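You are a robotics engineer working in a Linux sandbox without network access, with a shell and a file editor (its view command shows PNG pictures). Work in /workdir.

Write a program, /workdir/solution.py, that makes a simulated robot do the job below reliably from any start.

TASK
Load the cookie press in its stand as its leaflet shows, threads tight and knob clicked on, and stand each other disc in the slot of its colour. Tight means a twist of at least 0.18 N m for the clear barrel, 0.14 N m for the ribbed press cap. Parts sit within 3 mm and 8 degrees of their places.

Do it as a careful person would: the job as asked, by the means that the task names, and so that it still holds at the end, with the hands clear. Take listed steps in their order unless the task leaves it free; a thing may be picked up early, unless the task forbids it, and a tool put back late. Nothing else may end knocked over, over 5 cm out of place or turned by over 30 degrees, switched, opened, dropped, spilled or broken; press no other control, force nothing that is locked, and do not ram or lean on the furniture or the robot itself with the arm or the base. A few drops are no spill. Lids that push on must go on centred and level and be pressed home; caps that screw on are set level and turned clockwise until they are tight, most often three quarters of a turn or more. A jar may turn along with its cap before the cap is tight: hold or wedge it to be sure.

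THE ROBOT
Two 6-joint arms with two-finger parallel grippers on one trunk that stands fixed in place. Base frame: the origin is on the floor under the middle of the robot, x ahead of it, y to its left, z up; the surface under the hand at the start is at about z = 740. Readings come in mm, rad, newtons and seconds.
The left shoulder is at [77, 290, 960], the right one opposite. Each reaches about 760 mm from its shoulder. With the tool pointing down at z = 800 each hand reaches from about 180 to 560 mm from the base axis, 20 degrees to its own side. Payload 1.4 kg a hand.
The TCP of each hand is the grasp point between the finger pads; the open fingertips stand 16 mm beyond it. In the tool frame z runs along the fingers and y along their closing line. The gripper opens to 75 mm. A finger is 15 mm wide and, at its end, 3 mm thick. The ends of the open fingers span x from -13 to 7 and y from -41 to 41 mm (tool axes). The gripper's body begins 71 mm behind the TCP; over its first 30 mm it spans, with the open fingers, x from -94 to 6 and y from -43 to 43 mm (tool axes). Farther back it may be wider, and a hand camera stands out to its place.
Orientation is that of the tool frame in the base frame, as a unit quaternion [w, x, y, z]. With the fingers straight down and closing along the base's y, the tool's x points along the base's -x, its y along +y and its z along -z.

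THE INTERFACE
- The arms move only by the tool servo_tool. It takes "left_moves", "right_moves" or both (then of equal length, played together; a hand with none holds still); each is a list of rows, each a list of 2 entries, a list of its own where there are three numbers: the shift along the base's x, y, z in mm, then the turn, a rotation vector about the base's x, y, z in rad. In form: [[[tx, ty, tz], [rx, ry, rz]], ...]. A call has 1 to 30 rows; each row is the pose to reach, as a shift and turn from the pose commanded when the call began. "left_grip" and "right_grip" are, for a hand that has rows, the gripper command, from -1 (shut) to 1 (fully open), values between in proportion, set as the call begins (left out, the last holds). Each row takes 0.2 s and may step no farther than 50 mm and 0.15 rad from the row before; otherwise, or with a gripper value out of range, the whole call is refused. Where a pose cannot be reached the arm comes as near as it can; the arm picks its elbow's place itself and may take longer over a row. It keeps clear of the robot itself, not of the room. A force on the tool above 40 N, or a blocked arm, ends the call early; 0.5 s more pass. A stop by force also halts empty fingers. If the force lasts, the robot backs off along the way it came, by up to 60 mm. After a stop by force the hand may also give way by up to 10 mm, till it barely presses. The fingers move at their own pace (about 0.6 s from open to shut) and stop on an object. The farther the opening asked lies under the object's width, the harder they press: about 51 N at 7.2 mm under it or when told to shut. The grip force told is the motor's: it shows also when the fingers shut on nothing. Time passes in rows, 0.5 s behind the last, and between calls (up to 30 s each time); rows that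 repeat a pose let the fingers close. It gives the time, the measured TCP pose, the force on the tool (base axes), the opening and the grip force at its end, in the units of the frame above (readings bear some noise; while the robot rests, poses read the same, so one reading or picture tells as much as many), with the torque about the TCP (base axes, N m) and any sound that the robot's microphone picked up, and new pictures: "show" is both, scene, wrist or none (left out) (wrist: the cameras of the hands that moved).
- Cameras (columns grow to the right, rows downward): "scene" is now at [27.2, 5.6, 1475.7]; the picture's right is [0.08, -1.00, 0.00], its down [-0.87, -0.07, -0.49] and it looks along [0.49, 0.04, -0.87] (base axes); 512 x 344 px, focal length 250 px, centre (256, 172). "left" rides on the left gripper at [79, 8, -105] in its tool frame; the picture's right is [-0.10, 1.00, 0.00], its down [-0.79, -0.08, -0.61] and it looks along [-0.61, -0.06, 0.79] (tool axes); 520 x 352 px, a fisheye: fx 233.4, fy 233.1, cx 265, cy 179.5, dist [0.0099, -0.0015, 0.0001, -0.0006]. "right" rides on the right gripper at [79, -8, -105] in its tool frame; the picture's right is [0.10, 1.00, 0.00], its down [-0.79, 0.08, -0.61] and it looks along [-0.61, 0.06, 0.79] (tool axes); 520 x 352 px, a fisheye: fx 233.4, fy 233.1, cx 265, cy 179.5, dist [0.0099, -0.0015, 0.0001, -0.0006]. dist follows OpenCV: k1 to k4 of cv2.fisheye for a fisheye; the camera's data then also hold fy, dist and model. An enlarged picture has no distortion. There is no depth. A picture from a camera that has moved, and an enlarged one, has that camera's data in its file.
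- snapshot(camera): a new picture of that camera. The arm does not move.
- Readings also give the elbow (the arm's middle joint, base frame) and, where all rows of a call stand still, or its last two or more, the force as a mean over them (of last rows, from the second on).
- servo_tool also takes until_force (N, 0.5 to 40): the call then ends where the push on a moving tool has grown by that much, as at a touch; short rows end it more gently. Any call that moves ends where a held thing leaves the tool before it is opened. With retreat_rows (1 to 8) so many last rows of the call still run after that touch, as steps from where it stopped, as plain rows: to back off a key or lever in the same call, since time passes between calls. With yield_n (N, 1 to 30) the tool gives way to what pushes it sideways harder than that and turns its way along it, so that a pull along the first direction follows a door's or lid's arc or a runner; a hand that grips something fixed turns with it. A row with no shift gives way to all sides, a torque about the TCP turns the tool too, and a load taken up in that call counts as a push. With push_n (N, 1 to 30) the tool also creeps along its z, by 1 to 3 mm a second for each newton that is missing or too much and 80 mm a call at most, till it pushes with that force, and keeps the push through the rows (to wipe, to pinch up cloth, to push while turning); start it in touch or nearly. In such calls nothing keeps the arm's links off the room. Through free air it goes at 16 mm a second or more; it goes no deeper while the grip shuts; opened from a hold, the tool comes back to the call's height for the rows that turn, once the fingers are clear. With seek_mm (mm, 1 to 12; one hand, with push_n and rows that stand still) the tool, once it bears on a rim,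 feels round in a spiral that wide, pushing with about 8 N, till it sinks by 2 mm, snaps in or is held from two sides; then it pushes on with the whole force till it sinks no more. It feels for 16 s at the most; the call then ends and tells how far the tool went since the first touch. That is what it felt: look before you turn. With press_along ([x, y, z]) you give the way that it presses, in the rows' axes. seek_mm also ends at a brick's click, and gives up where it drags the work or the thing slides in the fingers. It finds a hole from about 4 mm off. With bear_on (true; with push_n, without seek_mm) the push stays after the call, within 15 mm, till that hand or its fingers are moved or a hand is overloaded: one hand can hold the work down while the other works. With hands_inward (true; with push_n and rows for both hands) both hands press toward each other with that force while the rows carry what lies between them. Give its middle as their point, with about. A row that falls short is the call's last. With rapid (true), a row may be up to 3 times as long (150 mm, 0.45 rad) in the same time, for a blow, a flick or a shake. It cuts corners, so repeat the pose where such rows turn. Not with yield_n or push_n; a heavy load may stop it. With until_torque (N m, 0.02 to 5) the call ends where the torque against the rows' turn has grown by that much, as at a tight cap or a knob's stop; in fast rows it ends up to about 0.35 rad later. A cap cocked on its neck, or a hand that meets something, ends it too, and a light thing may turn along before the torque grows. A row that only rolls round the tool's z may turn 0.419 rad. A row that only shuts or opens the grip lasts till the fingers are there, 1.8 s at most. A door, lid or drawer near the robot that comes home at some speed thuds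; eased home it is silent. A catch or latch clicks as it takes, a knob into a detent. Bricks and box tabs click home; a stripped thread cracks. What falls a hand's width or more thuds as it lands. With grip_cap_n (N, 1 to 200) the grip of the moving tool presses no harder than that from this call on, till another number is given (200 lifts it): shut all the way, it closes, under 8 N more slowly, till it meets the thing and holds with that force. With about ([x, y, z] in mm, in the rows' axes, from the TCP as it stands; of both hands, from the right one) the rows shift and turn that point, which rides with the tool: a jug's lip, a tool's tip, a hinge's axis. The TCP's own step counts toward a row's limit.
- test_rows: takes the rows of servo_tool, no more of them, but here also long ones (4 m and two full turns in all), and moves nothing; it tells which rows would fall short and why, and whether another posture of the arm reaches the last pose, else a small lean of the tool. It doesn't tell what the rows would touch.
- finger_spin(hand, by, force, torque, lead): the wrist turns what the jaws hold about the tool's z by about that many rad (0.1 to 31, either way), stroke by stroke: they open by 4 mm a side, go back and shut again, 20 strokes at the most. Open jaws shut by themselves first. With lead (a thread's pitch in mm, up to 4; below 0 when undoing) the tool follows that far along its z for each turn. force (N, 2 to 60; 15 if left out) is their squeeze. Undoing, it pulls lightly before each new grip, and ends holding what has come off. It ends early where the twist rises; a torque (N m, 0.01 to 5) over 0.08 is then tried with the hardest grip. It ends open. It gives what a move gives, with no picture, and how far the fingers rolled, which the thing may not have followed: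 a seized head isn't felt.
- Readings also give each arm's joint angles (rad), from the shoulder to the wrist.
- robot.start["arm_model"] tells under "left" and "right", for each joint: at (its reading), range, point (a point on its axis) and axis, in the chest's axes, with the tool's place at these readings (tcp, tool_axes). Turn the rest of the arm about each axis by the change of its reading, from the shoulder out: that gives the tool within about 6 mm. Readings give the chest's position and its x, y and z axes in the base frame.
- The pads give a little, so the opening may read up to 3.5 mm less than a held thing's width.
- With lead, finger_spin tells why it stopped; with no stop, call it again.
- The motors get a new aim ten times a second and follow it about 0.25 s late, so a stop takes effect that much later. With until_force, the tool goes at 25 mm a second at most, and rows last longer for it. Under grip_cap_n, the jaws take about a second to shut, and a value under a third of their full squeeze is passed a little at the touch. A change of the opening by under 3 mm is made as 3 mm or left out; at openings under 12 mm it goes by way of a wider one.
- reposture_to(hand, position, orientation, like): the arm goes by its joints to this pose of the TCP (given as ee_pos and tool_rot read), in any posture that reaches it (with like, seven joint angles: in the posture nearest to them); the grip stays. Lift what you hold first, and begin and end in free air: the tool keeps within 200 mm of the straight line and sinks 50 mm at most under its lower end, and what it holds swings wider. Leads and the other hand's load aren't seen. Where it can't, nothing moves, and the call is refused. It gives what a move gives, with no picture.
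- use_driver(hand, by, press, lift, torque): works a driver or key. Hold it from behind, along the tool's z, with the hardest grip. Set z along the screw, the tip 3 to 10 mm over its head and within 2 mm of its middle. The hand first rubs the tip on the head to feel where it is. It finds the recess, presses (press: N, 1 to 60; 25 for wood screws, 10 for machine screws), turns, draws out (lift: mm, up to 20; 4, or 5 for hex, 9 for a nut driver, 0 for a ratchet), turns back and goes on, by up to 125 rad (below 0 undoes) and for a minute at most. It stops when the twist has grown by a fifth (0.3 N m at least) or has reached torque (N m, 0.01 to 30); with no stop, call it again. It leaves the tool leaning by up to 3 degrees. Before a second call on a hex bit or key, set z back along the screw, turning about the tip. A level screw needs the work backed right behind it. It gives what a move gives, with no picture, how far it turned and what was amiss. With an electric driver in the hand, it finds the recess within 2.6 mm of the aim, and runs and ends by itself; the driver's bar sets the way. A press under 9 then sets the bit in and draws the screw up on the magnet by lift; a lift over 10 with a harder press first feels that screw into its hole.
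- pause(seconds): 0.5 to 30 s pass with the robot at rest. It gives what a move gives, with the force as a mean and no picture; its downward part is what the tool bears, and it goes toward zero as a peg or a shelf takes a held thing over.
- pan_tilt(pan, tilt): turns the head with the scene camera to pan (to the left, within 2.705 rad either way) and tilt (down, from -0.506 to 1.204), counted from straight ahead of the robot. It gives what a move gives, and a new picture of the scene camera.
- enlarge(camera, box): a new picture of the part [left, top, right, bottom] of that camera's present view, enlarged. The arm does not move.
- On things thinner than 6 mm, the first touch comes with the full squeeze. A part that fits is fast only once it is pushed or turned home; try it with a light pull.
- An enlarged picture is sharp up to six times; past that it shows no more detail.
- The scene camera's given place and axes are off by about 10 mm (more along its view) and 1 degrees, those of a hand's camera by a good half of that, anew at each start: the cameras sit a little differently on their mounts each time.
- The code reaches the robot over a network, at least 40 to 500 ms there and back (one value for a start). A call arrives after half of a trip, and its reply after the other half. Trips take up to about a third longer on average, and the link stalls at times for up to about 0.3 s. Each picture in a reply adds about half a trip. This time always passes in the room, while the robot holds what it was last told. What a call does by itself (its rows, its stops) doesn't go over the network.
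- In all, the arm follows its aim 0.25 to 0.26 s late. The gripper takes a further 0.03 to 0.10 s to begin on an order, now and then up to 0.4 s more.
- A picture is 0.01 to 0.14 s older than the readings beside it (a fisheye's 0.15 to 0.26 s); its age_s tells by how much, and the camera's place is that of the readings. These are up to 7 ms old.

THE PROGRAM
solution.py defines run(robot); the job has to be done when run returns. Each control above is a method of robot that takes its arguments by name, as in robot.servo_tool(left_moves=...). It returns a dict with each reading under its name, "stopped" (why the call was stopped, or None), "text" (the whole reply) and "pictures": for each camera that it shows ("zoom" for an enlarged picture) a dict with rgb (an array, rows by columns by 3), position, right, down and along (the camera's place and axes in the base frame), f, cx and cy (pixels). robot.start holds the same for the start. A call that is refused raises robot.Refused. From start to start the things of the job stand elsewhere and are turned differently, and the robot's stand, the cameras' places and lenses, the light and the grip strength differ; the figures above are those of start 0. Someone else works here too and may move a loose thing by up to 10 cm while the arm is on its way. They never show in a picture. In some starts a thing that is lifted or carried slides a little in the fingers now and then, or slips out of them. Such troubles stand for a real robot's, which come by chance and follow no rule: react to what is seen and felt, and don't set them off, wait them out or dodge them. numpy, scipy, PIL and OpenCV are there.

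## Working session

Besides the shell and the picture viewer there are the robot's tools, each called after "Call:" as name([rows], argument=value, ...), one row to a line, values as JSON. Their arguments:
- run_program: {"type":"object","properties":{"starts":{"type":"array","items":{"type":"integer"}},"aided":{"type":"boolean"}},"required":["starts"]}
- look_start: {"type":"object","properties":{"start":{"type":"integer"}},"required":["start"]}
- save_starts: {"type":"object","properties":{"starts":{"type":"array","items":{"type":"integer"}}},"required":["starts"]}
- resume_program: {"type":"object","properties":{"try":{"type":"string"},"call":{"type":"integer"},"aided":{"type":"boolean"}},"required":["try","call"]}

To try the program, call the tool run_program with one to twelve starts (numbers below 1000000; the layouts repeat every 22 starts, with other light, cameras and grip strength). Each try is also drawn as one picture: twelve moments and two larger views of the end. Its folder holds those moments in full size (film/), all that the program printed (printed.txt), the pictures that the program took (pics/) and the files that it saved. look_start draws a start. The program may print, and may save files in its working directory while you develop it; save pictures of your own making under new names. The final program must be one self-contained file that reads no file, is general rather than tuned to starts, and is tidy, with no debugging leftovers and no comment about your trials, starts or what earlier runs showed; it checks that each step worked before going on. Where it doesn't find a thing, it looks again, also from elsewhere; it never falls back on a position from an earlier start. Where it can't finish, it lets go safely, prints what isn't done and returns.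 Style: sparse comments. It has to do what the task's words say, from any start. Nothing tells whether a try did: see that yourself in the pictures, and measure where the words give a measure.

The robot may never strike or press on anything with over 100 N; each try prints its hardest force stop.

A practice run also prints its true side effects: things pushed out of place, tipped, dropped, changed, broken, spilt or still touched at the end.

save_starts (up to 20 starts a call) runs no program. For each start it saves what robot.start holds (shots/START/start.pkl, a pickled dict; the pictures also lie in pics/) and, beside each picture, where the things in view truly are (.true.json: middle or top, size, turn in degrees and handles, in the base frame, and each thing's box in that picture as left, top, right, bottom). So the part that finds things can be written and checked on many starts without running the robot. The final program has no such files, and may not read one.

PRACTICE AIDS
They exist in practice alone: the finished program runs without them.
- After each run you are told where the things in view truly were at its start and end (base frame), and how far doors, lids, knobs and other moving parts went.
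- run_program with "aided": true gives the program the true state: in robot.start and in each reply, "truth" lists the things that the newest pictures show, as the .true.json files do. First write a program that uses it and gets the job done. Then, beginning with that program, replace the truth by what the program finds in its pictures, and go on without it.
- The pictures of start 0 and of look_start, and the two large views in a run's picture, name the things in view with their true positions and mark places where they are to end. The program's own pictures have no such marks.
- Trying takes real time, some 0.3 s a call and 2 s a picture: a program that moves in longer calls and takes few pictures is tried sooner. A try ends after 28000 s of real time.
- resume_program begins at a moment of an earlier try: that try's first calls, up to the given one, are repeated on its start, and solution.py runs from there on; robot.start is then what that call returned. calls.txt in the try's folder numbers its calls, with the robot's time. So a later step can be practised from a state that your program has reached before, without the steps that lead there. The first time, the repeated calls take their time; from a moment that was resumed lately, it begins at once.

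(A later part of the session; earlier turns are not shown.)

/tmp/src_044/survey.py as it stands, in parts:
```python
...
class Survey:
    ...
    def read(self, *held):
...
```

```bash
cd /workdir && cat src/job.py
```

```text
from plan import *
from contextlib import suppress
from itertools import product


PADS = np.array([0.0, 0.0, 10.0])


class Job:
    def __init__(self, robot):
        self.robot, self.belief = robot, Belief()
        self.world = World(self.belief)
        self.survey = Survey(robot, self.world)
        self.arms = [Arm(robot, side, self.belief) for side in ('left', 'right')]
        self.taken = None

    def note(self, *words, **things):
        pass

    # moving about

    def travel(self, arm, goal, opening=None):
        """Takes the arm to a pose, or to joint readings, around whatever stands in the way."""
        parking = goal.ndim == 1
        for other in self.arms:
            if other is not arm and not parking:
                self.park(other)
        arm.aim()
        points = self.world.obstacles(*(arm.load or ())[:1])
        stops = route(arm, goal if parking else arm.joints(goal)[0], max(arm.width, opening or 0), points, arm.load)
        if stops is None:
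            raise Trouble('no free way for the arm')
        arm.parked = False
        self.must(arm.swing(stops, grip=opening, hold=int(not parking)))

    def must(self, reply):
        if reply['stopped']:
            raise Trouble(reply['stopped'])
        return reply

    def park(self, arm):
        if not arm.parked:
            self.travel(arm, arm.aside)
            arm.parked = True

    def look_around(self):
        for arm in self.arms:
            self.park(arm)
        for pan in (0.0, 0.3, -0.3):
            self.survey.shoot(pan)
            if self.survey.read(*(arm.load[0] for arm in self.arms if arm.load)):
                self.note('survey', {p.name: p.T is not None and np.r_[p.centre(), np.degrees(np.arccos(p.T[2, 2].clip(-1, 1)))].round().astype(int).tolist() for p in self.world.parts.values() if not p.home and p not in self.world.pockets.values()})
                return
        raise Trouble('the stand is not in sight')

    def start(self):
        for arm in self.arms:
            found = arm.find_fingers()
            self.must(arm.swing([arm.aside]))
            arm.parked = True
            if not (found or arm.find_fingers()):
                raise Trouble(f'the {arm.side} camera does not show its fingers')
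        self.look_around()
        self.persist(self.calibrate)

    def calibrate(self, mishaps):
        """Each hand looks at the stand from two sides, which ties the arms and the head to it."""
        for arm in self.arms:
            for turn in (-40, 40):
                self.travel(arm, self.viewpoint(arm, turn + 8 * mishaps))
                view = arm.wide()
                self.see_stand(arm, view, radius=48 + 14 * mishaps)
            arm.palette = Palette(view, self.survey.palette)
        return self.survey.read()

    def viewpoint(self, arm, turn):
        target = apply(self.belief.stand(), DECK * UP)
        d = target - SH[arm.side]
        yaw = np.degrees(np.arctan2(d[1], d[0])) + turn
        poses = [pose(target - R @ (arm.mount[:3, 3] + reach * ry(0.2) @ arm.mount[:3, 2]), R)
                 for reach in (290, 340, 400, 470) for tilt in (0, 15, 30) for R in (hand(yaw, tilt), hand(yaw - turn / 2, tilt))]
        points = self.world.obstacles()
        costs = [pose_cost(arm, lifted(T, -35), 75, points, 35) + 0.15 * i for i, T in enumerate(poses)]
        if not np.isfinite(min(costs)):
            raise Trouble('no place to look from')
        return poses[int(np.argmin(costs))]

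    # looking with the hand

    def blocks(self, arm, *leave):
        held = placed(arm.tool() @ arm.load[1], arm.load[0].cover) if arm.load and arm.load[0] not in leave else []
        near = [s for p in self.world.parts.values() if p.T is not None and p not in leave
                and np.linalg.norm(p.centre() - arm.tool()[:3, 3]) < 260 for s in placed(p.T, p.cover)]
        return arm.blocks() + held + near

    def around(self, seat):
        return apply(self.belief.stand(), spokes(8) * (42 if seat[2, 2] > 0.5 else 55) + seat[:3, 3] * [1, 1, 0] + 28 * UP)

    def see_stand(self, arm, view, radius=None):
        """Finds the stand, with the parts that sit fast in it, and so learns the arm's errors too."""
        self.belief.loosen_stand(0.3, 0.15)
        fast = [p for p in self.world.parts.values() if p.home and p.name in ('nozzle ring', 'clear barrel', 'press cap')]
        shape = Group([(self.survey.stand_shape, pose())] + [(p.shape, p.seat) for p in fast])
        blocks = self.blocks(arm, *fast)
        guess, others = self.belief.stand(), []
        for last in (False, True):
            prior, update = self.belief.sight(arm.camera, self.belief.stand, np.zeros((6, 6)))
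            fix = search(shape, view, guess, prior, blocks, radius, others)
            others = [fix.T]
            self.note('stand', fix=fix, shape=shape, view=view, blocks=blocks, was=guess, prior=prior, arm=arm)
            if fix.support > 0.6 or last:
                break
            self.belief.touched(arm.side)
            self.belief.loosen_stand(2, 1)
        if fix.support < 0.4 or fix.count < 20:
            raise Trouble('the stand is not where it was')
        update(fix)
        view.T = arm.camera()
        self.world.settle()

    def see_part(self, arm, part, unsure=7.0):
        """Finds a resting part from close by. It is taken to rest flat unless a leaning pose fits clearly better."""
        def attempt(guess, lean):
            lies = abs(guess[2, 2]) < 0.5
            others = swivelled(guess, part.centre(guess), (-8, 8) if unsure > 3 and (len(part.likes) == 6 or lies) else ())
            if lies and part.name == 'clear barrel':
                prior = spread(unsure, lean / 4, lean / 4, unsure)
                return search(barrel_outline(), view, guess, prior, blocks, others=others, rough=True), lambda fix: fix.T
            own = spread(unsure, 0.3 + lean / 4 + unsure / 10, lean, unsure)
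            prior, update = self.belief.sight(arm.camera, lambda x: guess, own)
            return search(part.shape, view, guess, prior, blocks, others=others), update

        def merit(found):
            return found[0].support - 0.08 * part.astray * max(self.world.misfit(part, found[0].T) - 4, 0)

        view = arm.close_up(np.vstack([apply(part.T, part.body) + 2.5 * unsure * u for u in spokes(4)]))
        blocks, guesses, part.rivals = arm.blocks() + self.world.screens(part), [part.T] + part.rivals, []
        if part.astray and unsure > 5 and part.name != 'clear barrel':
            guesses += [T for score, T in self.survey.stray_poses(part, view, arm.palette, part.centre()) if score > 0.8]
        lean = 5.0 if part.name == 'dough log' else max(part.height / 60, 0.3)
        fix, update = flat = max((attempt(guess, lean) for guess in guesses), key=merit)
        if unsure > 3 and (part.astray or fix.support < 0.5):
            if part.name == 'piston':
                guesses += [pose(T[:3, 3], rot(a * np.cross(T[:3, 2], UP)) @ T[:3, :3]) for T in guesses for a in (0.25, 0.5)]
            leaning = max((attempt(guess, 11) for guess in guesses), key=merit)
            self.note('leaning', merit(flat), merit(leaning), len(guesses))
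            if merit(leaning) > max(merit(flat) + 0.14, 0.5):
                fix, update = leaning
        self.note(part.name, fix=fix, shape=part.shape, view=view, blocks=blocks, was=part.T, arm=arm)
        if fix.support <= 0.3:
            if part.name in HUES:
                part.astray = part.disowned = False
            raise Trouble(f'the {part.name} is not where it was')
        part.T = update(fix)
        self.world.track_rest()

    def see_spare(self, arm, part):
        """Finds a disc by the holder that it stands in, and makes sure of its colour."""
        world, guess = self.world, self.world.holder
        view = arm.close_up(apply(guess, box((-105, 105), (-42, 42), (0, 50))))
        blocks = self.blocks(arm)
        prior, update = self.belief.sight(arm.camera, lambda x: guess, spread(12, 1, 0.2, 4))
        fix = search(self.survey.holder_shape, view, guess, prior, blocks, 20, [guess @ pose((x, 0, 0)) for x in (-36, 36)])
        self.note('holder', fix=fix, shape=self.survey.holder_shape, view=view, blocks=blocks, was=guess, prior=prior, arm=arm)
        if fix.support < 0.4:
            raise Trouble('the holder is not where it was')
        world.holder = update(fix)
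        world.settle()
        view.T = arm.camera()
        hue = rim_hue(arm.palette, view, part.T)
        self.note('hue', hue)
        vivid = np.linalg.norm(hue) > 0.7
        if vivid and max(HUES, key=lambda name: hue @ HUES[name]) != part.name or part.astray and not vivid:
            inmates = list(world.pockets.values())
            for inmate in inmates:
                world.unseat(inmate)
            self.survey.fill_pockets(inmates, lambda T: rim_hue(arm.palette, view, T))
            part.astray = part.disowned = world.loose(part)
            raise Trouble(f'the {part.name} is not where it was')

    def examine(self, part):
        """Looks at a loose part from where nothing hides it, and tells the top of the lying barrel from its foot."""
        points, screens, looks = self.world.obstacles(), self.world.screens(part), []
        for arm, yaw, tilt in product(self.arms, range(-120, 121, 10), range(-12, 40, 12)):
            R = hand(yaw, tilt)
            sight = R @ ry(0.35) @ arm.mount[:3, 2]
            T = pose(part.centre() - R @ arm.mount[:3, 3] - 215 * sight, R)
            if not part.doubtful() or abs(sight @ part.T[:3, 2]) < 0.13:
                looks.append((pose_cost(arm, T, 75, points, 10) + 8 * unseen(arm, T, part, screens) + (tilt / 20)**2, arm, T))
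        cost, arm, T = min(looks, key=lambda look: look[0])
        if np.isfinite(cost):
            self.travel(arm, T, 75)
            self.see_part(arm, part)
        if np.isfinite(cost) and part.doubtful():
            score = uprightness(part, *(arm.close_up(apply(S, cylinder(24, -4, 12))) for S in (part.T, part.T @ part.flip)))
            self.note('ends', score, part.T[:3, 2])
            part.T = part.T @ part.flip if score < 0 else part.T
            part.ends_known, part.doubt = abs(score) >= part.doubt, max(part.doubt - 0.06, 0)
        part.examined = True

    def see_load(self, arm, view):
        """Finds how the part sits in the fingers."""
        part, H = arm.load
        T, blocks = arm.tool() @ H, arm.blocks()
        both = np.kron(np.eye(2), arm.tool()[:3, :3])
        tight = both @ np.diag(np.array([0.7, 0.4, 0.7, *np.radians([0.5, 0.8, 0.5])])**2) @ both.T
        fix = refine(part.shape, [view], T, tight, blocks, (2, 1.2, 0.8, 0.5, 0.5), plain=True)
        for drop, margin in ((0, 1.08), (9, 1.2), (18, 1.2)):
            S = lifted(T, -drop)
            free = search(part.shape, view, S, spread(3, 3, 3, 5), blocks, plain=True,
                          others=swivelled(S, S[:3, 3], (-6, 6) if len(part.likes) == 6 else ()))
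            if free.count > margin * fix.count + 2:
                self.note('slid', drop, fix.count, free.count)
                fix = free
        self.note('held ' + part.name, fix=fix, shape=part.shape, view=view, blocks=blocks, was=T)
        if fix.support > 0.35:
            arm.load = part, inv(arm.tool()) @ fix.T

    def inspect(self, arm, part, put_there=True):
        """Whether the part is down in the seat that it was last carried to."""
        slot = part.slot
        seat, part.seat = seat_of(self.world, part, slot)[0], None
        part.T = self.belief.stand() @ seat
        view = arm.close_up(np.vstack([apply(part.T, part.body), self.around(seat)]))
        self.see_stand(arm, view)
        T, part.T = self.belief.stand() @ seat, None
        blocks = arm.blocks() + placed(self.belief.stand(), self.survey.stand_shape.solids)
        blocks += [s for p in self.world.parts.values() if p.seat is not None for s in placed(p.T, p.shape.solids)]
        fix = search(part.shape, view, T, spread(1.5, 4, 4, 3), blocks)
        self.note('seated ' + part.name, fix=fix, shape=part.shape, view=view, blocks=blocks, was=T, arm=arm)
        high = fix.support > (0.3 if part.name == 'nozzle ring' else 0.5) and between(T, fix.T)[2] > 2.8
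        if part.name == 'tree disc':
            there, high = tone_share(arm.palette, view, apply(T, spokes(48) * 21 + 3 * UP), blocks, 'green') > 0.5, False
        elif part.name in HUES:
            there = suits(part.name, rim_hue(arm.palette, view, T)) and (put_there or fix.support > 0.45)
        elif part.name == 'dough log':
            top = apply(T, np.vstack([spokes(16) * r + 50 * UP for r in (5, 10, 14)]))
            there = put_there or hue_of(arm.palette, view, top, 0)[0] > 0.3
        else:
            there = fix.support > (0.3 if put_there else 0.5)
        if there:
            part.seat = inv(self.belief.stand()) @ fix.T if high else seat
            part.home = not high and slot is None and part.name not in FASTENED
            if part.name in HUES:
                self.world.lodgers[self.world.slots[part.name] if slot is None else slot] = part
        part.astray |= not there
        self.world.settle()
        return there and not high

    def hunt(self, part):
        """Looks with the hands for a part that the head doesn't see: in its seat, and all around."""
        part.astray = part.disowned = True
        for arm, turn in product(self.arms, (-40, 40)):
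            self.travel(arm, self.viewpoint(arm, turn), 75)
            if part.sent:
                self.inspect(arm, part, put_there=False)
            if part.T is None:
                self.survey.seek(part, [arm.wide()], arm.close_up, arm.palette)
            if part.T is not None:
                return
        part.disowned, part.hunts = False, part.hunts + 1
        raise Trouble(f'the {part.name} is not in sight')

    # taking and leaving

    def touch_down(self, arm, tool, middle, look):
        """Sets the fingertips down beside a disc that lies flat."""
        for again in range(4):
            if again:
                self.must(arm.go(lifted(tool(), 24)))
            self.must(arm.go(arm.poised(tool(), 10), step=7, hold=2))
            look(1.5)
            arm.trim(middle, apply(tool(), middle), 0.7, 6, dipping=True)
            self.must(arm.dip(middle, apply(tool(), middle)[2] - 3))
            self.belief.touched(arm.side)
            off = apply(arm.tool(), middle) - apply(tool(), middle)
            self.note('touched', off, arm.reply[arm.side + '_force'])
            if np.linalg.norm(off[:2]) < 2 + 0.5 * again and off[2] < 1.5 + 0.3 * again:
                return

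    def grasp(self, part, option):
        """Shuts the fingers on a resting part; gives up early if it lies otherwise than the plan took it to."""
        arm, grip = option.arm, option.grip

        def tool():
            return part.T @ option.like @ grip.G

        def look(unsure):
            if unseen(arm, arm.tool(), part, self.world.screens(part)) < 0.6:
< truncated lines 290-353 >
...lse):
        part, H = arm.load
        part.T, part.examined, arm.load = arm.tool() @ H, False, None
        if not hold_still:
            self.must(arm.relax())
        self.must(arm.grip(opening_for(grip), grip_cap_n=200))
        self.must(arm.go(lifted(arm.tool(), max(rise, rise_over(part, part.T, arm.tool()))), hold=1))
        self.belief.touched(arm.side)

    def set_down(self, option, T):
        arm, part = option.arm, option.arm.load[0]

        def tool(h):
            return lifted(T @ option.like @ inv(arm.load[1]), h)

        self.travel(arm, tool(25))
        self.see_load(arm, arm.close_up(apply(arm.tool() @ arm.load[1], part.body)))
        self.must(arm.go(tool(7), hold=1))
        if between(tool(7), arm.tool())[2] < 5:
            self.must(arm.go(tool(-3), step=3, hold=1, free=False))
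        self.note('set down', between(tool(0), arm.tool()))
        self.let_go(arm, option.grip, 20)
        part.T = pose((part.centre() - part.centre(T)) * [1, 1, 0]) @ T

    def insert(self, option, slot):
        """Brings the held part into its seat, as far as it goes with a push. False if it doesn't go in."""
        arm, part = option.arm, option.arm.load[0]
        seat, entry = seat_of(self.world, part, slot)
        short = SHORT.get(part.name, 0)

        def tool(h):
            return lifted(self.belief.stand() @ seat @ option.like @ inv(arm.load[1]), h)

        def look():
            view = arm.close_up(np.vstack([self.around(seat), apply(arm.tool() @ arm.load[1], part.body)]))
            if option.grip.kind != 'faces':
                self.see_load(arm, view)
            self.see_stand(arm, view)

        def gap():
            return apply(arm.tool(), foot())[2] - apply(tool(0), foot())[2]

        def foot():
            body = apply(arm.tool() @ arm.load[1], part.body)
            return apply(inv(arm.tool()), body[body[:, 2] < body[:, 2].min() + 3].mean(0))

        self.travel(arm, tool(entry + 28))
        look()
        for shift in np.vstack([np.zeros((2, 3)), 1.3 * spokes(3), 2.2 * spokes(5, 1)]):
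            self.must(arm.go(arm.poised(tool(entry), 8), step=7, hold=2))
            if gap() > entry + 16:
                return False
            look()
            arm.trim(foot(), apply(tool(entry), foot()) + shift, 0.5, 6, dipping=True)
            self.note('poised', between(tool(entry), arm.tool()))
            self.must(arm.dip(foot(), apply(tool(entry), foot())[2] - (3 if entry - short < 3 else 8)))
            self.note('dipped', between(tool(entry), arm.tool()), arm.reply[arm.side + '_force'])
            self.belief.touched(arm.side)
            if entry - short < 3 or gap() < entry - (3.6 if part.name in TWIST else 2.2):
                break
            self.must(arm.go(tool(entry + 24)))
        else:
            return False
        if part.name == 'tree disc':
            look()
            arm.trim(foot(), apply(tool(short), foot()), 0.4, 8)
            self.note('trimmed', between(tool(short), arm.tool()), arm.reply[arm.side + '_force'])
        else:
            self.must(arm.go(tool(short), step=6, hold=1, free=False))
            self.note('down', between(tool(short), arm.tool()), arm.reply[arm.side + '_force'], sounds(arm.reply))
        if part.name not in SHORT:
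            self.must(arm.follow([arm.joints(tool(max(gap() - 3, 0)))[0]] * 2, press=(0, 3), hold=2))
            self.note('pressed', between(tool(short), arm.tool()), arm.reply[arm.side + '_force'], sounds(arm.reply))
        part.seat = seat
        return True

    def click(self, option, part):
        """Pushes the knob on, harder and harder, till it is heard to snap or bears more than a loose one could."""
        arm = option.arm
        q = arm.joints(self.belief.stand() @ part.seat @ option.like @ inv(arm.load[1]))[0]
        for force in (6, 11, 15, 18, 22, 26, 31):
            reply = arm.follow([q] * 2, press=(force - 3, force), hold=2)
            self.note('pressed', force, between(arm.tool_at(q), arm.tool()), arm.reply[arm.side + '_force'], sounds(reply), reply['stopped'])
            if 'snap' in reply['text']:
                return True
        return reply[arm.side + '_force'][2] > 27

    def twist(self, arm, axis, wanted):
        """Winds the wrist up against the thread; whether it bore this twist over the joints' friction."""
        before, start = arm.tool(), arm.aim()
        about = apply(arm.read @ inv(before), axis)
        for angle in np.arange(0.05, 0.24, 0.02):
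            reply = self.must(arm.send([pose(about, rot(-angle * arm.to_read(UP))) @ pose(-about) @ start] * 3))
            lever = (arm.tool()[:3, 3] - axis) / 1000
            torque = (reply[arm.side + '_wrist_torque'] + np.cross(lever, reply[arm.side + '_force']))[2] - 0.12
            self.note('twist', angle, torque, between(before, arm.tool()))
            if torque >= wanted:
                return True
        return False

    def screw(self, option, part, degrees):
        """Turns the part stroke by stroke, clockwise or, below zero, back. True if it came tight."""
        arm, grip, H = option.arm, option.grip, option.arm.load[1]
        T = self.belief.stand() @ part.seat @ option.like
        first, last = stroke_range(arm, grip, lifted(T, 11), self.world.obstacles(part))[::int(np.sign(degrees))]
        self.note('strokes', first, last)

        def state():
            now = inv(T) @ arm.tool() @ H
            return np.degrees(np.arctan2(now[1, 0], now[0, 0])) * T[2, 2], now[2, 3] * T[2, 2], np.hypot(*now[:2, 3])

        def turn(to, step, h):
            angles = np.linspace(state()[0], to, int(abs(to - state()[0]) / step) + 2)[1:]
            return [arm.joints(lifted(S @ inv(H), h))[0] for S in swivelled(T, T[:3, 3], angles)]

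        turned, height = 0, state()[1]
        for _ in range(40):
            start, h, _ = state()
            reply = arm.follow(turn(last, 6.5, h), **(dict(press=4, until_torque=0.25) if degrees > 0 else {}))
            self.note('stroke', between(T, arm.tool() @ H), reply['stopped'], 100 * np.array(reply[arm.side + '_wrist_torque']), reply[arm.side + '_force'], sounds(reply))
            if degrees > 0 and not turned and (state()[1] > 8.5 or state()[2] > 6.5):
                self.lift(arm)
                raise Trouble(f'the {part.name} rides on the rim')
            tight = degrees > 0 and reply['stopped'] and self.twist(arm, T[:3, 3], TWIST[part.name] + 0.18)
            turned += abs(state()[0] - start)
            if tight or turned > abs(degrees):
                return bool(tight)
            if abs(state()[0] - last) < 15:
                arm.send([fk(arm.side, arm.q)[0]] * 2, grip=opening_for(grip) - 6, grip_cap_n=200)
                H = inv(grip.G)
                arm.load = part, H
                self.must(arm.follow(turn(first, 7.8, max(height - np.sign(degrees) * PITCH * turned / 360, 0))))
                arm.grip(0, grip_cap_n=part.force)
            if not grip.holds(arm.width):
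                break
        return False

    def fasten(self, option):
        """Screws or clicks the part that is held in its seat, lets it go and checks on it."""
        arm, part = option.arm, option.arm.load[0]
        fast = self.screw(option, part, 1350) if part.name in TWIST else part.name != 'palm knob' or self.click(option, part)
        if part.name in TWIST and not fast and option.grip.holds(arm.width):
            self.lift(arm)
            if part.name == 'clear barrel':
                arm.load, part.ends_known = (part, arm.load[1] @ part.flip), True
                self.taken.grip = min(part.grips, key=lambda g: np.abs(g.G - part.flip @ option.grip.G).max())
            raise Trouble(f'the thread of the {part.name} does not take')
        self.let_go(arm, option.grip, 20, part.name in SHORT)
        if not self.inspect(arm, part):
            part.cocked = part.name in TWIST and part.seat is not None
            raise Trouble(f'the {part.name} is not down in its seat')
        if not fast:
            raise Trouble(f'the {part.name} is not fast')
        part.home = part.slot is None

    # the job

    def back_off(self, arm):
        arm.go(lifted(arm.tool(), 25), hold=3, free=False)

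    def recover(self):
        """Gets the hands clear after a mishap, and finds out afresh where everything is."""
        for arm in self.arms:
            part = arm.load and arm.load[0]
            if part and part.seat is not None:
                self.let_go(arm, self.taken.grip, 20)
            elif not arm.parked:
                self.back_off(arm)
            if arm.load and not self.taken.grip.holds(arm.width):
                seat = self.belief.stand() @ seat_of(self.world, part, part.slot)[0]
                near = part.sent and np.linalg.norm(between(seat, arm.tool() @ arm.load[1])[:2]) < 60
                arm.load, part.astray = None, True
                arm.grip(75, grip_cap_n=200)
                if near:
                    self.inspect(arm, part, put_there=False)
        self.world.settle()
        self.look_around()

    def carry(self, part, aside):
        """Takes a part one stage nearer to its place, or aside. True if it was carried anywhere."""
        arm = next((a for a in self.arms if a.load), None)
        if arm is None and part.T is None:
            return self.hunt(part)
        if arm is None and self.world.loose(part) and not part.examined and (part.astray or part.doubtful()):
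            self.examine(part)
        if arm is None and not aside and part.name in STACK and (others := in_the_way(self.world, self.arms, part)):
            return self.place(others[0], aside=True)
        move = plan_move(self.world, self.arms, part, arm and {(arm, self.taken.grip): self.taken}, aside)
        if not np.isfinite(move.cost):
            raise Trouble(f'no way to take the {part.name} to its place')
        self.note('plan', part.name, move.take.arm.side, move.take.grip.kind, move.take.grip.tilt, move.take.cost, move.leave.cost,
                  move.slot, None if move.spot is None else move.spot[:3, 2:])
        if arm is None and not self.grasp(part, move.take):
            return False
        part.slot, part.sent = move.slot, move.spot is None
        if part.name in FASTENED and part.seat is not None:
            part.seat = seat_of(self.world, part)[0]
            if not part.cocked:
                return self.fasten(move.take)
            self.screw(move.take, part, -1000)
            part.cocked = False
        if arm is None:
            self.lift(move.take.arm)
        if move.spot is not None:
            self.set_down(move.leave, move.spot)
        elif self.insert(move.leave, move.slot):
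            self.fasten(move.leave)
        else:
            self.back_off(move.leave.arm)
            if part.name in STACK:
                self.carry(part, aside=True)
            raise Trouble(f'the {part.name} does not go in')
        return True

    def persist(self, step):
        """Repeats a step till it tells that it is done, and recovers after each mishap."""
        mishaps, shaken = 0, False
        for _ in range(24):
            try:
                if shaken:
                    self.recover()
                shaken = False
                if step(mishaps):
                    return
            except (Trouble, self.robot.Refused) as why:
                self.note('TROUBLE', why)
                mishaps, shaken = mishaps + 1, True
                if mishaps > 5:
                    raise
        raise Trouble('the work does not get on')

    def place(self, part, aside=False):
        def step(mishaps):
            self.save(part.name)
            part.astray |= mishaps > 1
            return part.home or self.carry(part, aside) and aside

        self.persist(step)

    def free_spares(self):
        """Spare discs that the press would hem in are taken out beforehand, and wait in the slots of others."""
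        world = self.world
        hindered = {p: hindrance(world, self.arms, p) for p in world.pockets.values()}
        for spare in sorted(hindered, key=hindered.get, reverse=True):
            if hindered[spare] > (2 if other_slots(world, spare) else 8):
                self.place(spare, aside=True)
                if spare.astray and spare.seat is None and plan_move(world, self.arms, spare, aside=True).slot is not None:
                    self.place(spare, aside=True)

    def urgency(self, spare):
        """First go the discs that need a free slot on their way, then those that wait in the slot of another."""
        move = Move({}, {}) if spare.T is None else plan_move(self.world, self.arms, spare)
        return np.isfinite(move.cost) * (1 + 2 * (move.slot is not None) + (spare.seat is not None))

    def work(self):
        world = self.world
        spares = [world.parts[name] for name in HUES]
        for part in map(world.parts.get, STACK):
            if part.name == 'clear barrel' and not part.home:
                self.free_spares()
            self.place(part)
        while spares := [p for p in spares if not p.home]:
            self.place(max((p for p in spares if world.slots[p.name] not in world.lodgers), key=self.urgency))
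        for arm in self.arms:
            self.park(arm)

    def put_down(self, arm):
        """Leaves the held part on the table, however it lies in the fingers."""
        part, H = arm.load
        points, poses = self.world.obstacles(), []
        for spot, yaw, tilt in product(free_spots(self.world, self.arms, part, 50), range(-90, 91, 30), (0, 20, 40)):
            R = hand(yaw, tilt)
            body = apply(pose(R=R) @ H, part.body)
            poses.append(pose(spot - [*body.mean(0)[:2], min(body[:, 2].min(), -20) - 12], R))
        self.travel(arm, min(poses, key=lambda T: pose_cost(arm, T, 75, points, 30)))
        arm.go(lifted(arm.tool(), -14), step=4, free=False)

    def give_up(self):
        """Puts down what is held and takes the hands away."""
        for arm in self.arms:
            with suppress(Exception):
                if arm.load and arm.load[0].seat is None and self.taken.grip.holds(arm.width):
                    self.carry(arm.load[0], aside=True)
            with suppress(Exception):
                if arm.load and arm.load[0].seat is None and self.taken.grip.holds(arm.width):
                    self.put_down(arm)
                if arm.load:
                    self.let_go(arm, self.taken.grip, 30)
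            with suppress(Exception):
                if not arm.parked:
                    self.back_off(arm)
                self.park(arm)


def run(robot):
    job = Job(robot)
    try:
        job.start()
        job.work()
    except Exception as why:
        job.give_up()
        print(f'Stopped: {why}. Not done:', ', '.join(p.name for p in job.world.parts.values() if not p.home) or 'nothing')


def sounds(reply):
    return [l for l in reply['text'].split('\n') if not l.startswith(('left', 'right', 'time', 'chest', 'head pan', 'stopped'))]
```

```bash
cd /workdir && for s in 137 139 143; do echo == $s; ls runs/044_start$s runs/044_start$s/film | tr '\n' ' '; echo; tail -40 runs/044_start$s/notes.txt | cut -c1-200; done
```

```text
== 137
runs/044_start137: calls.txt film film.png fits fits.pkl log.pkl notes.txt pics printed.txt solution.py state_018_34.8.pkl state_038_70.6.pkl state_058_100.3.pkl state_068_123.1.pkl state_078_144.5.pkl state_088_166.1.pkl state_098_187.7.pkl  runs/044_start137/film: 00_0s.png 01_19s.png 02_43s.png 03_56s.png 04_75s.png 05_91s.png 06_109s.png 07_123s.png 08_145s.png 09_165s.png 10_187s.png 11_204s.png 
 53    94 stand sup 0.61/110 [-0.1 1.1 0.5|0.2 -0.0 -0.1]
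 53    94 seated tree disc sup 0.43/29 [-0.2 0.1 0.3|0.6 0.3 0.0]
 58   100 survey {'tree disc': [381, 67, 764, 0], 'clear barrel': [549, 138, 764, 90], 'dough log': [426, -290, 765, 0], 'piston': [250, -218, 779, 0], 'press cap': [234, -37, 748, 0], 'palm knob': [2
 58   100 == save tree disc
 60   109 leaning 0.34 0.42 2
 60   109 tree disc sup 0.34/33 [-12.8 2.3 20.1|-53.2 27.8 112.0]
 60   109 plan tree disc left above 0 1.43 0.10 None None
 62   116 leaning 0.22 -0.14 1
 62   116 tree disc sup 0.22/20 [4.0 -2.5 2.5|-0.2 -0.4 0.7]
 62   116 TROUBLE the tree disc is not where it was
 68   123 survey {'tree disc': [381, 67, 764, 0], 'clear barrel': [549, 138, 764, 90], 'dough log': [426, -290, 765, 0], 'piston': [250, -218, 779, 0], 'press cap': [234, -37, 748, 0], 'palm knob': [2
 68   123 == save tree disc
 70   132 leaning 0.34 0.40 2
 70   132 tree disc sup 0.34/33 [-12.9 2.5 20.5|-52.7 28.2 111.8]
 70   132 plan tree disc left above 0 1.43 0.10 None None
 72   137 leaning 0.21 -0.15 1
 72   137 tree disc sup 0.21/19 [3.9 -3.6 1.5|-0.2 -0.3 -0.3]
 72   137 TROUBLE the tree disc is not where it was
 78   144 survey {'tree disc': [381, 67, 764, 0], 'clear barrel': [549, 138, 764, 90], 'dough log': [426, -290, 765, 0], 'piston': [250, -218, 779, 0], 'press cap': [234, -37, 748, 0], 'palm knob': [2
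 78   144 == save tree disc
 80   153 leaning 0.36 0.41 2
 80   153 tree disc sup 0.36/35 [-13.1 2.7 20.2|-52.0 28.0 111.8]
 80   153 plan tree disc left above 0 1.51 0.10 None None
 82   159 leaning 0.22 -0.17 1
 82   159 tree disc sup 0.22/21 [2.8 -2.4 1.2|-0.1 -0.2 -1.2]
 82   159 TROUBLE the tree disc is not where it was
 88   166 survey {'tree disc': [381, 67, 764, 0], 'clear barrel': [549, 138, 764, 90], 'dough log': [426, -290, 765, 0], 'piston': [250, -218, 779, 0], 'press cap': [234, -37, 748, 0], 'palm knob': [2
 88   166 == save tree disc
 90   175 leaning 0.34 0.40 2
 90   175 tree disc sup 0.34/33 [-12.9 2.7 20.3|-51.8 28.1 111.7]
 90   175 plan tree disc left above 0 1.51 0.10 None None
 92   180 leaning 0.19 0.05 1
 92   180 tree disc sup 0.19/18 [3.0 -2.3 0.7|-0.1 -0.2 0.0]
 92   180 TROUBLE the tree disc is not where it was
 98   188 survey {'tree disc': [381, 67, 764, 0], 'clear barrel': [549, 138, 764, 90], 'dough log': [426, -290, 765, 0], 'piston': [250, -218, 779, 0], 'press cap': [234, -37, 748, 0], 'palm knob': [2
 98   188 == save tree disc
100   196 leaning 0.30 0.36 1
100   196 tree disc sup 0.30/14 [-7.5 -1.5 -0.2|0.0 0.1 -0.0]
100   196 TROUBLE the tree disc is not where it was
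100   196 CRASH Trouble('the tree disc is not where it was')
== 139
runs/044_start139: calls.txt film film.png fits fits.pkl log.pkl notes.txt pics printed.txt solution.py state_018_34.4.pkl state_041_73.0.pkl state_060_101.0.pkl state_080_136.5.pkl state_082_141.7.pkl state_108_176.0.pkl state_126_217.9.pkl state_143_253.2.pkl state_195_375.2.pkl state_223_418.7.pkl state_251_468.3.pkl state_313_601.2.pkl state_335_638.9.pkl state_346_699.0.pkl state_384_845.2.pkl state_395_894.2.pkl state_406_939.4.pkl  runs/044_start139/film: 00_0s.png 01_42s.png 02_78s.png 03_115s.png 04_168s.png 05_251s.png 06_351s.png 07_483s.png 08_694s.png 09_776s.png 10_893s.png 11_983s.png 
313   601 == save palm knob
313   601 plan palm knob left above 32 0.64 1.05 None None
316   615 palm knob sup 0.85/81 [-0.6 -1.4 5.1|-0.4 -0.0 -0.4]
320   621 at grasp [-0.6 0.6 -3.8|-1.0 -0.6 0.2]
321   622 gripped 36.70 36.60 [0.3 -0.5 -3.7|-1.4 -0.8 0.3]
325   630 INJECT drop palm knob 0.58 [408.0, 32.4, 933.6]
325   630 TROUBLE injected
335   639 survey {'palm knob': [603, 486, 761, 128], 'heart disc': [400, 32, 772, 90]}
335   639 == save palm knob
337   662 leaning 0.30 0.42 3
337   662 palm knob sup 0.30/25 [-1.0 -35.4 -10.5|-18.1 37.1 71.5]
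337   662 TROUBLE no way to take the palm knob to its place
346   699 survey {'palm knob': False, 'heart disc': [400, 32, 772, 90]}
346   699 == save palm knob
348   723 stand sup 0.62/175 [2.9 0.3 0.4|-0.1 0.1 0.2]
348   723 seated palm knob sup 0.14/10 [-0.7 -0.3 1.0|0.6 -0.8 0.0]
355   748 stand sup 0.71/222 [1.1 0.4 0.4|-0.0 -0.1 0.0]
355   748 seated palm knob sup 0.00/0 [0.0 0.0 0.0|0.0 0.0 0.0]
363   775 stand sup 0.65/154 [-1.2 0.8 0.6|0.2 -0.0 0.2]
363   775 seated palm knob sup 0.00/0 [0.0 0.0 0.0|0.0 0.0 0.0]
370   805 stand sup 0.48/145 [-0.7 -0.1 -0.1|-0.0 -0.1 0.2]
370   805 stand sup 0.49/146 [0.1 0.0 -0.2|0.0 -0.2 0.6]
370   805 seated palm knob sup 0.15/2 [-0.1 -0.1 -1.6|0.3 -0.4 0.0]
375   805 TROUBLE the palm knob is not in sight
384   845 survey {'palm knob': [358, -6, 763, 115], 'heart disc': [402, 32, 772, 90]}
384   845 == save palm knob
386   873 leaning 0.25 0.29 11
386   873 palm knob sup 0.25/17 [-16.4 20.8 4.3|44.4 41.1 -102.3]
386   873 TROUBLE the palm knob is not where it was
395   894 survey {'palm knob': [601, 487, 761, 124], 'heart disc': [402, 32, 772, 90]}
395   894 == save palm knob
397   921 leaning 0.29 0.32 7
397   921 palm knob sup 0.29/26 [-7.3 14.9 -26.7|-155.5 7.7 81.2]
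397   921 TROUBLE the palm knob is not where it was
406   939 survey {'palm knob': [602, 461, 759, 90], 'heart disc': [402, 32, 772, 90]}
406   939 == save palm knob
408   967 leaning 0.29 0.50 8
408   967 palm knob sup 0.29/36 [-4.5 39.0 6.9|-96.6 46.8 -96.3]
408   967 TROUBLE the palm knob is not where it was
408   967 CRASH Trouble('the palm knob is not where it was')
== 143
runs/044_start143: calls.txt film film.png fits fits.pkl log.pkl notes.txt pics printed.txt solution.py state_018_36.4.pkl state_049_88.3.pkl state_072_123.4.pkl state_108_176.8.pkl state_127_207.6.pkl state_146_237.7.pkl state_169_275.7.pkl state_172_284.4.pkl state_175_292.9.pkl state_178_301.2.pkl state_181_309.6.pkl  runs/044_start143/film: 00_0s.png 01_28s.png 02_50s.png 03_74s.png 04_92s.png 05_122s.png 06_140s.png 07_175s.png 08_208s.png 09_259s.png 10_284s.png 11_311s.png 
127   208 == save shell disc
127   208 plan shell disc left faces 0 0.12 0.00 2 None
129   212 holder sup 0.83/82 [-0.7 0.2 -1.2|0.1 -0.0 0.0]
129   212 hue [1.9, 0.3]
132   218 at grasp [-0.3 0.7 1.0|0.1 0.3 0.1]
133   220 gripped 2.30 18.00 [-0.2 0.3 0.8|-0.0 0.3 -0.0]
136   225 stand sup 0.63/76 [-0.3 -1.2 1.4|-0.2 0.0 -0.0]
138   227 stand sup 0.62/70 [-0.1 0.4 0.2|0.1 0.1 0.1]
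139   229 poised [1.3 -1.4 6.2|-1.0 -0.6 -0.2]
140   231 dipped [-0.8 1.4 -6.7|0.1 0.2 -0.3] [-0.9, -1.1, 1.5]
141   232 down [-0.0 0.8 1.7|-0.1 -0.0 -0.1] [-0.8, 0.6, 3.1] []
142   234 pressed [-0.3 1.5 -0.0|0.3 0.2 0.0] [-1.5, 1.6, 4.8] []
146   238 stand sup 0.63/73 [0.0 -0.5 1.1|-0.1 0.0 -0.1]
146   238 seated shell disc sup 0.94/29 [0.5 0.2 0.7|-0.4 0.3 -0.1]
146   238 == save star disc
146   238 plan star disc left faces 0 0.78 0.01 3 None
148   242 holder sup 0.79/90 [0.2 0.6 0.3|0.1 -0.1 -0.1]
148   242 hue [1.9, -0.6]
154   251 at grasp [0.6 0.3 1.3|-0.3 -0.3 -0.1]
155   254 gripped 2.30 17.60 [1.2 -0.1 2.8|-0.4 -0.5 -0.1]
159   262 INJECT drop star disc 0.98 [319.9, -89.5, 850.2]
159   262 TROUBLE injected
162   266 stand sup 0.63/61 [-0.3 -1.0 2.6|-0.3 -0.1 0.0]
162   266 seated star disc sup 0.84/26 [0.8 0.6 1.1|-0.9 0.9 0.6]
169   276 survey {'clear barrel': [398, 352, 764, 90], 'dough log': [309, -342, 765, 0], 'piston': [362, -191, 779, 0], 'press cap': [462, -227, 748, 0], 'palm knob': [555, -261, 754, 0], 'star disc':
169   276 == save star disc
169   276 TROUBLE no way to take the star disc to its place
172   284 survey {'clear barrel': [396, 353, 764, 90], 'dough log': [308, -341, 765, 0], 'piston': [361, -190, 779, 0], 'press cap': [462, -227, 748, 0], 'palm knob': [555, -261, 754, 0], 'star disc':
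172   284 == save star disc
172   284 TROUBLE no way to take the star disc to its place
175   293 survey {'clear barrel': [396, 353, 764, 90], 'dough log': [308, -341, 765, 0], 'piston': [361, -190, 779, 0], 'press cap': [462, -227, 748, 0], 'palm knob': [555, -261, 754, 0], 'star disc':
175   293 == save star disc
175   293 TROUBLE no way to take the star disc to its place
178   301 survey {'clear barrel': [396, 353, 764, 90], 'dough log': [308, -341, 765, 0], 'piston': [361, -190, 779, 0], 'press cap': [462, -227, 748, 0], 'palm knob': [555, -261, 754, 0], 'star disc':
178   301 == save star disc
178   301 TROUBLE no way to take the star disc to its place
181   310 survey {'clear barrel': [396, 353, 764, 90], 'dough log': [308, -341, 765, 0], 'piston': [361, -190, 779, 0], 'press cap': [462, -227, 748, 0], 'palm knob': [555, -261, 754, 0], 'star disc':
181   310 == save star disc
181   310 TROUBLE no way to take the star disc to its place
181   310 CRASH Trouble('no way to take the star disc to its place')
```

```bash
cd /workdir && . dev/env && python3 dev/build.py && wc -l solution.py && python3 -c "import ast;ast.parse(open('solution.py').read())" && grep -n "open(\|pickle\|truth\|note(" solution.py; cp solution.py /tmp/solution_045.py
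```

```text
twice: set()
unused: []
long lines: 0 lines: 2579
2579 solution.py
```

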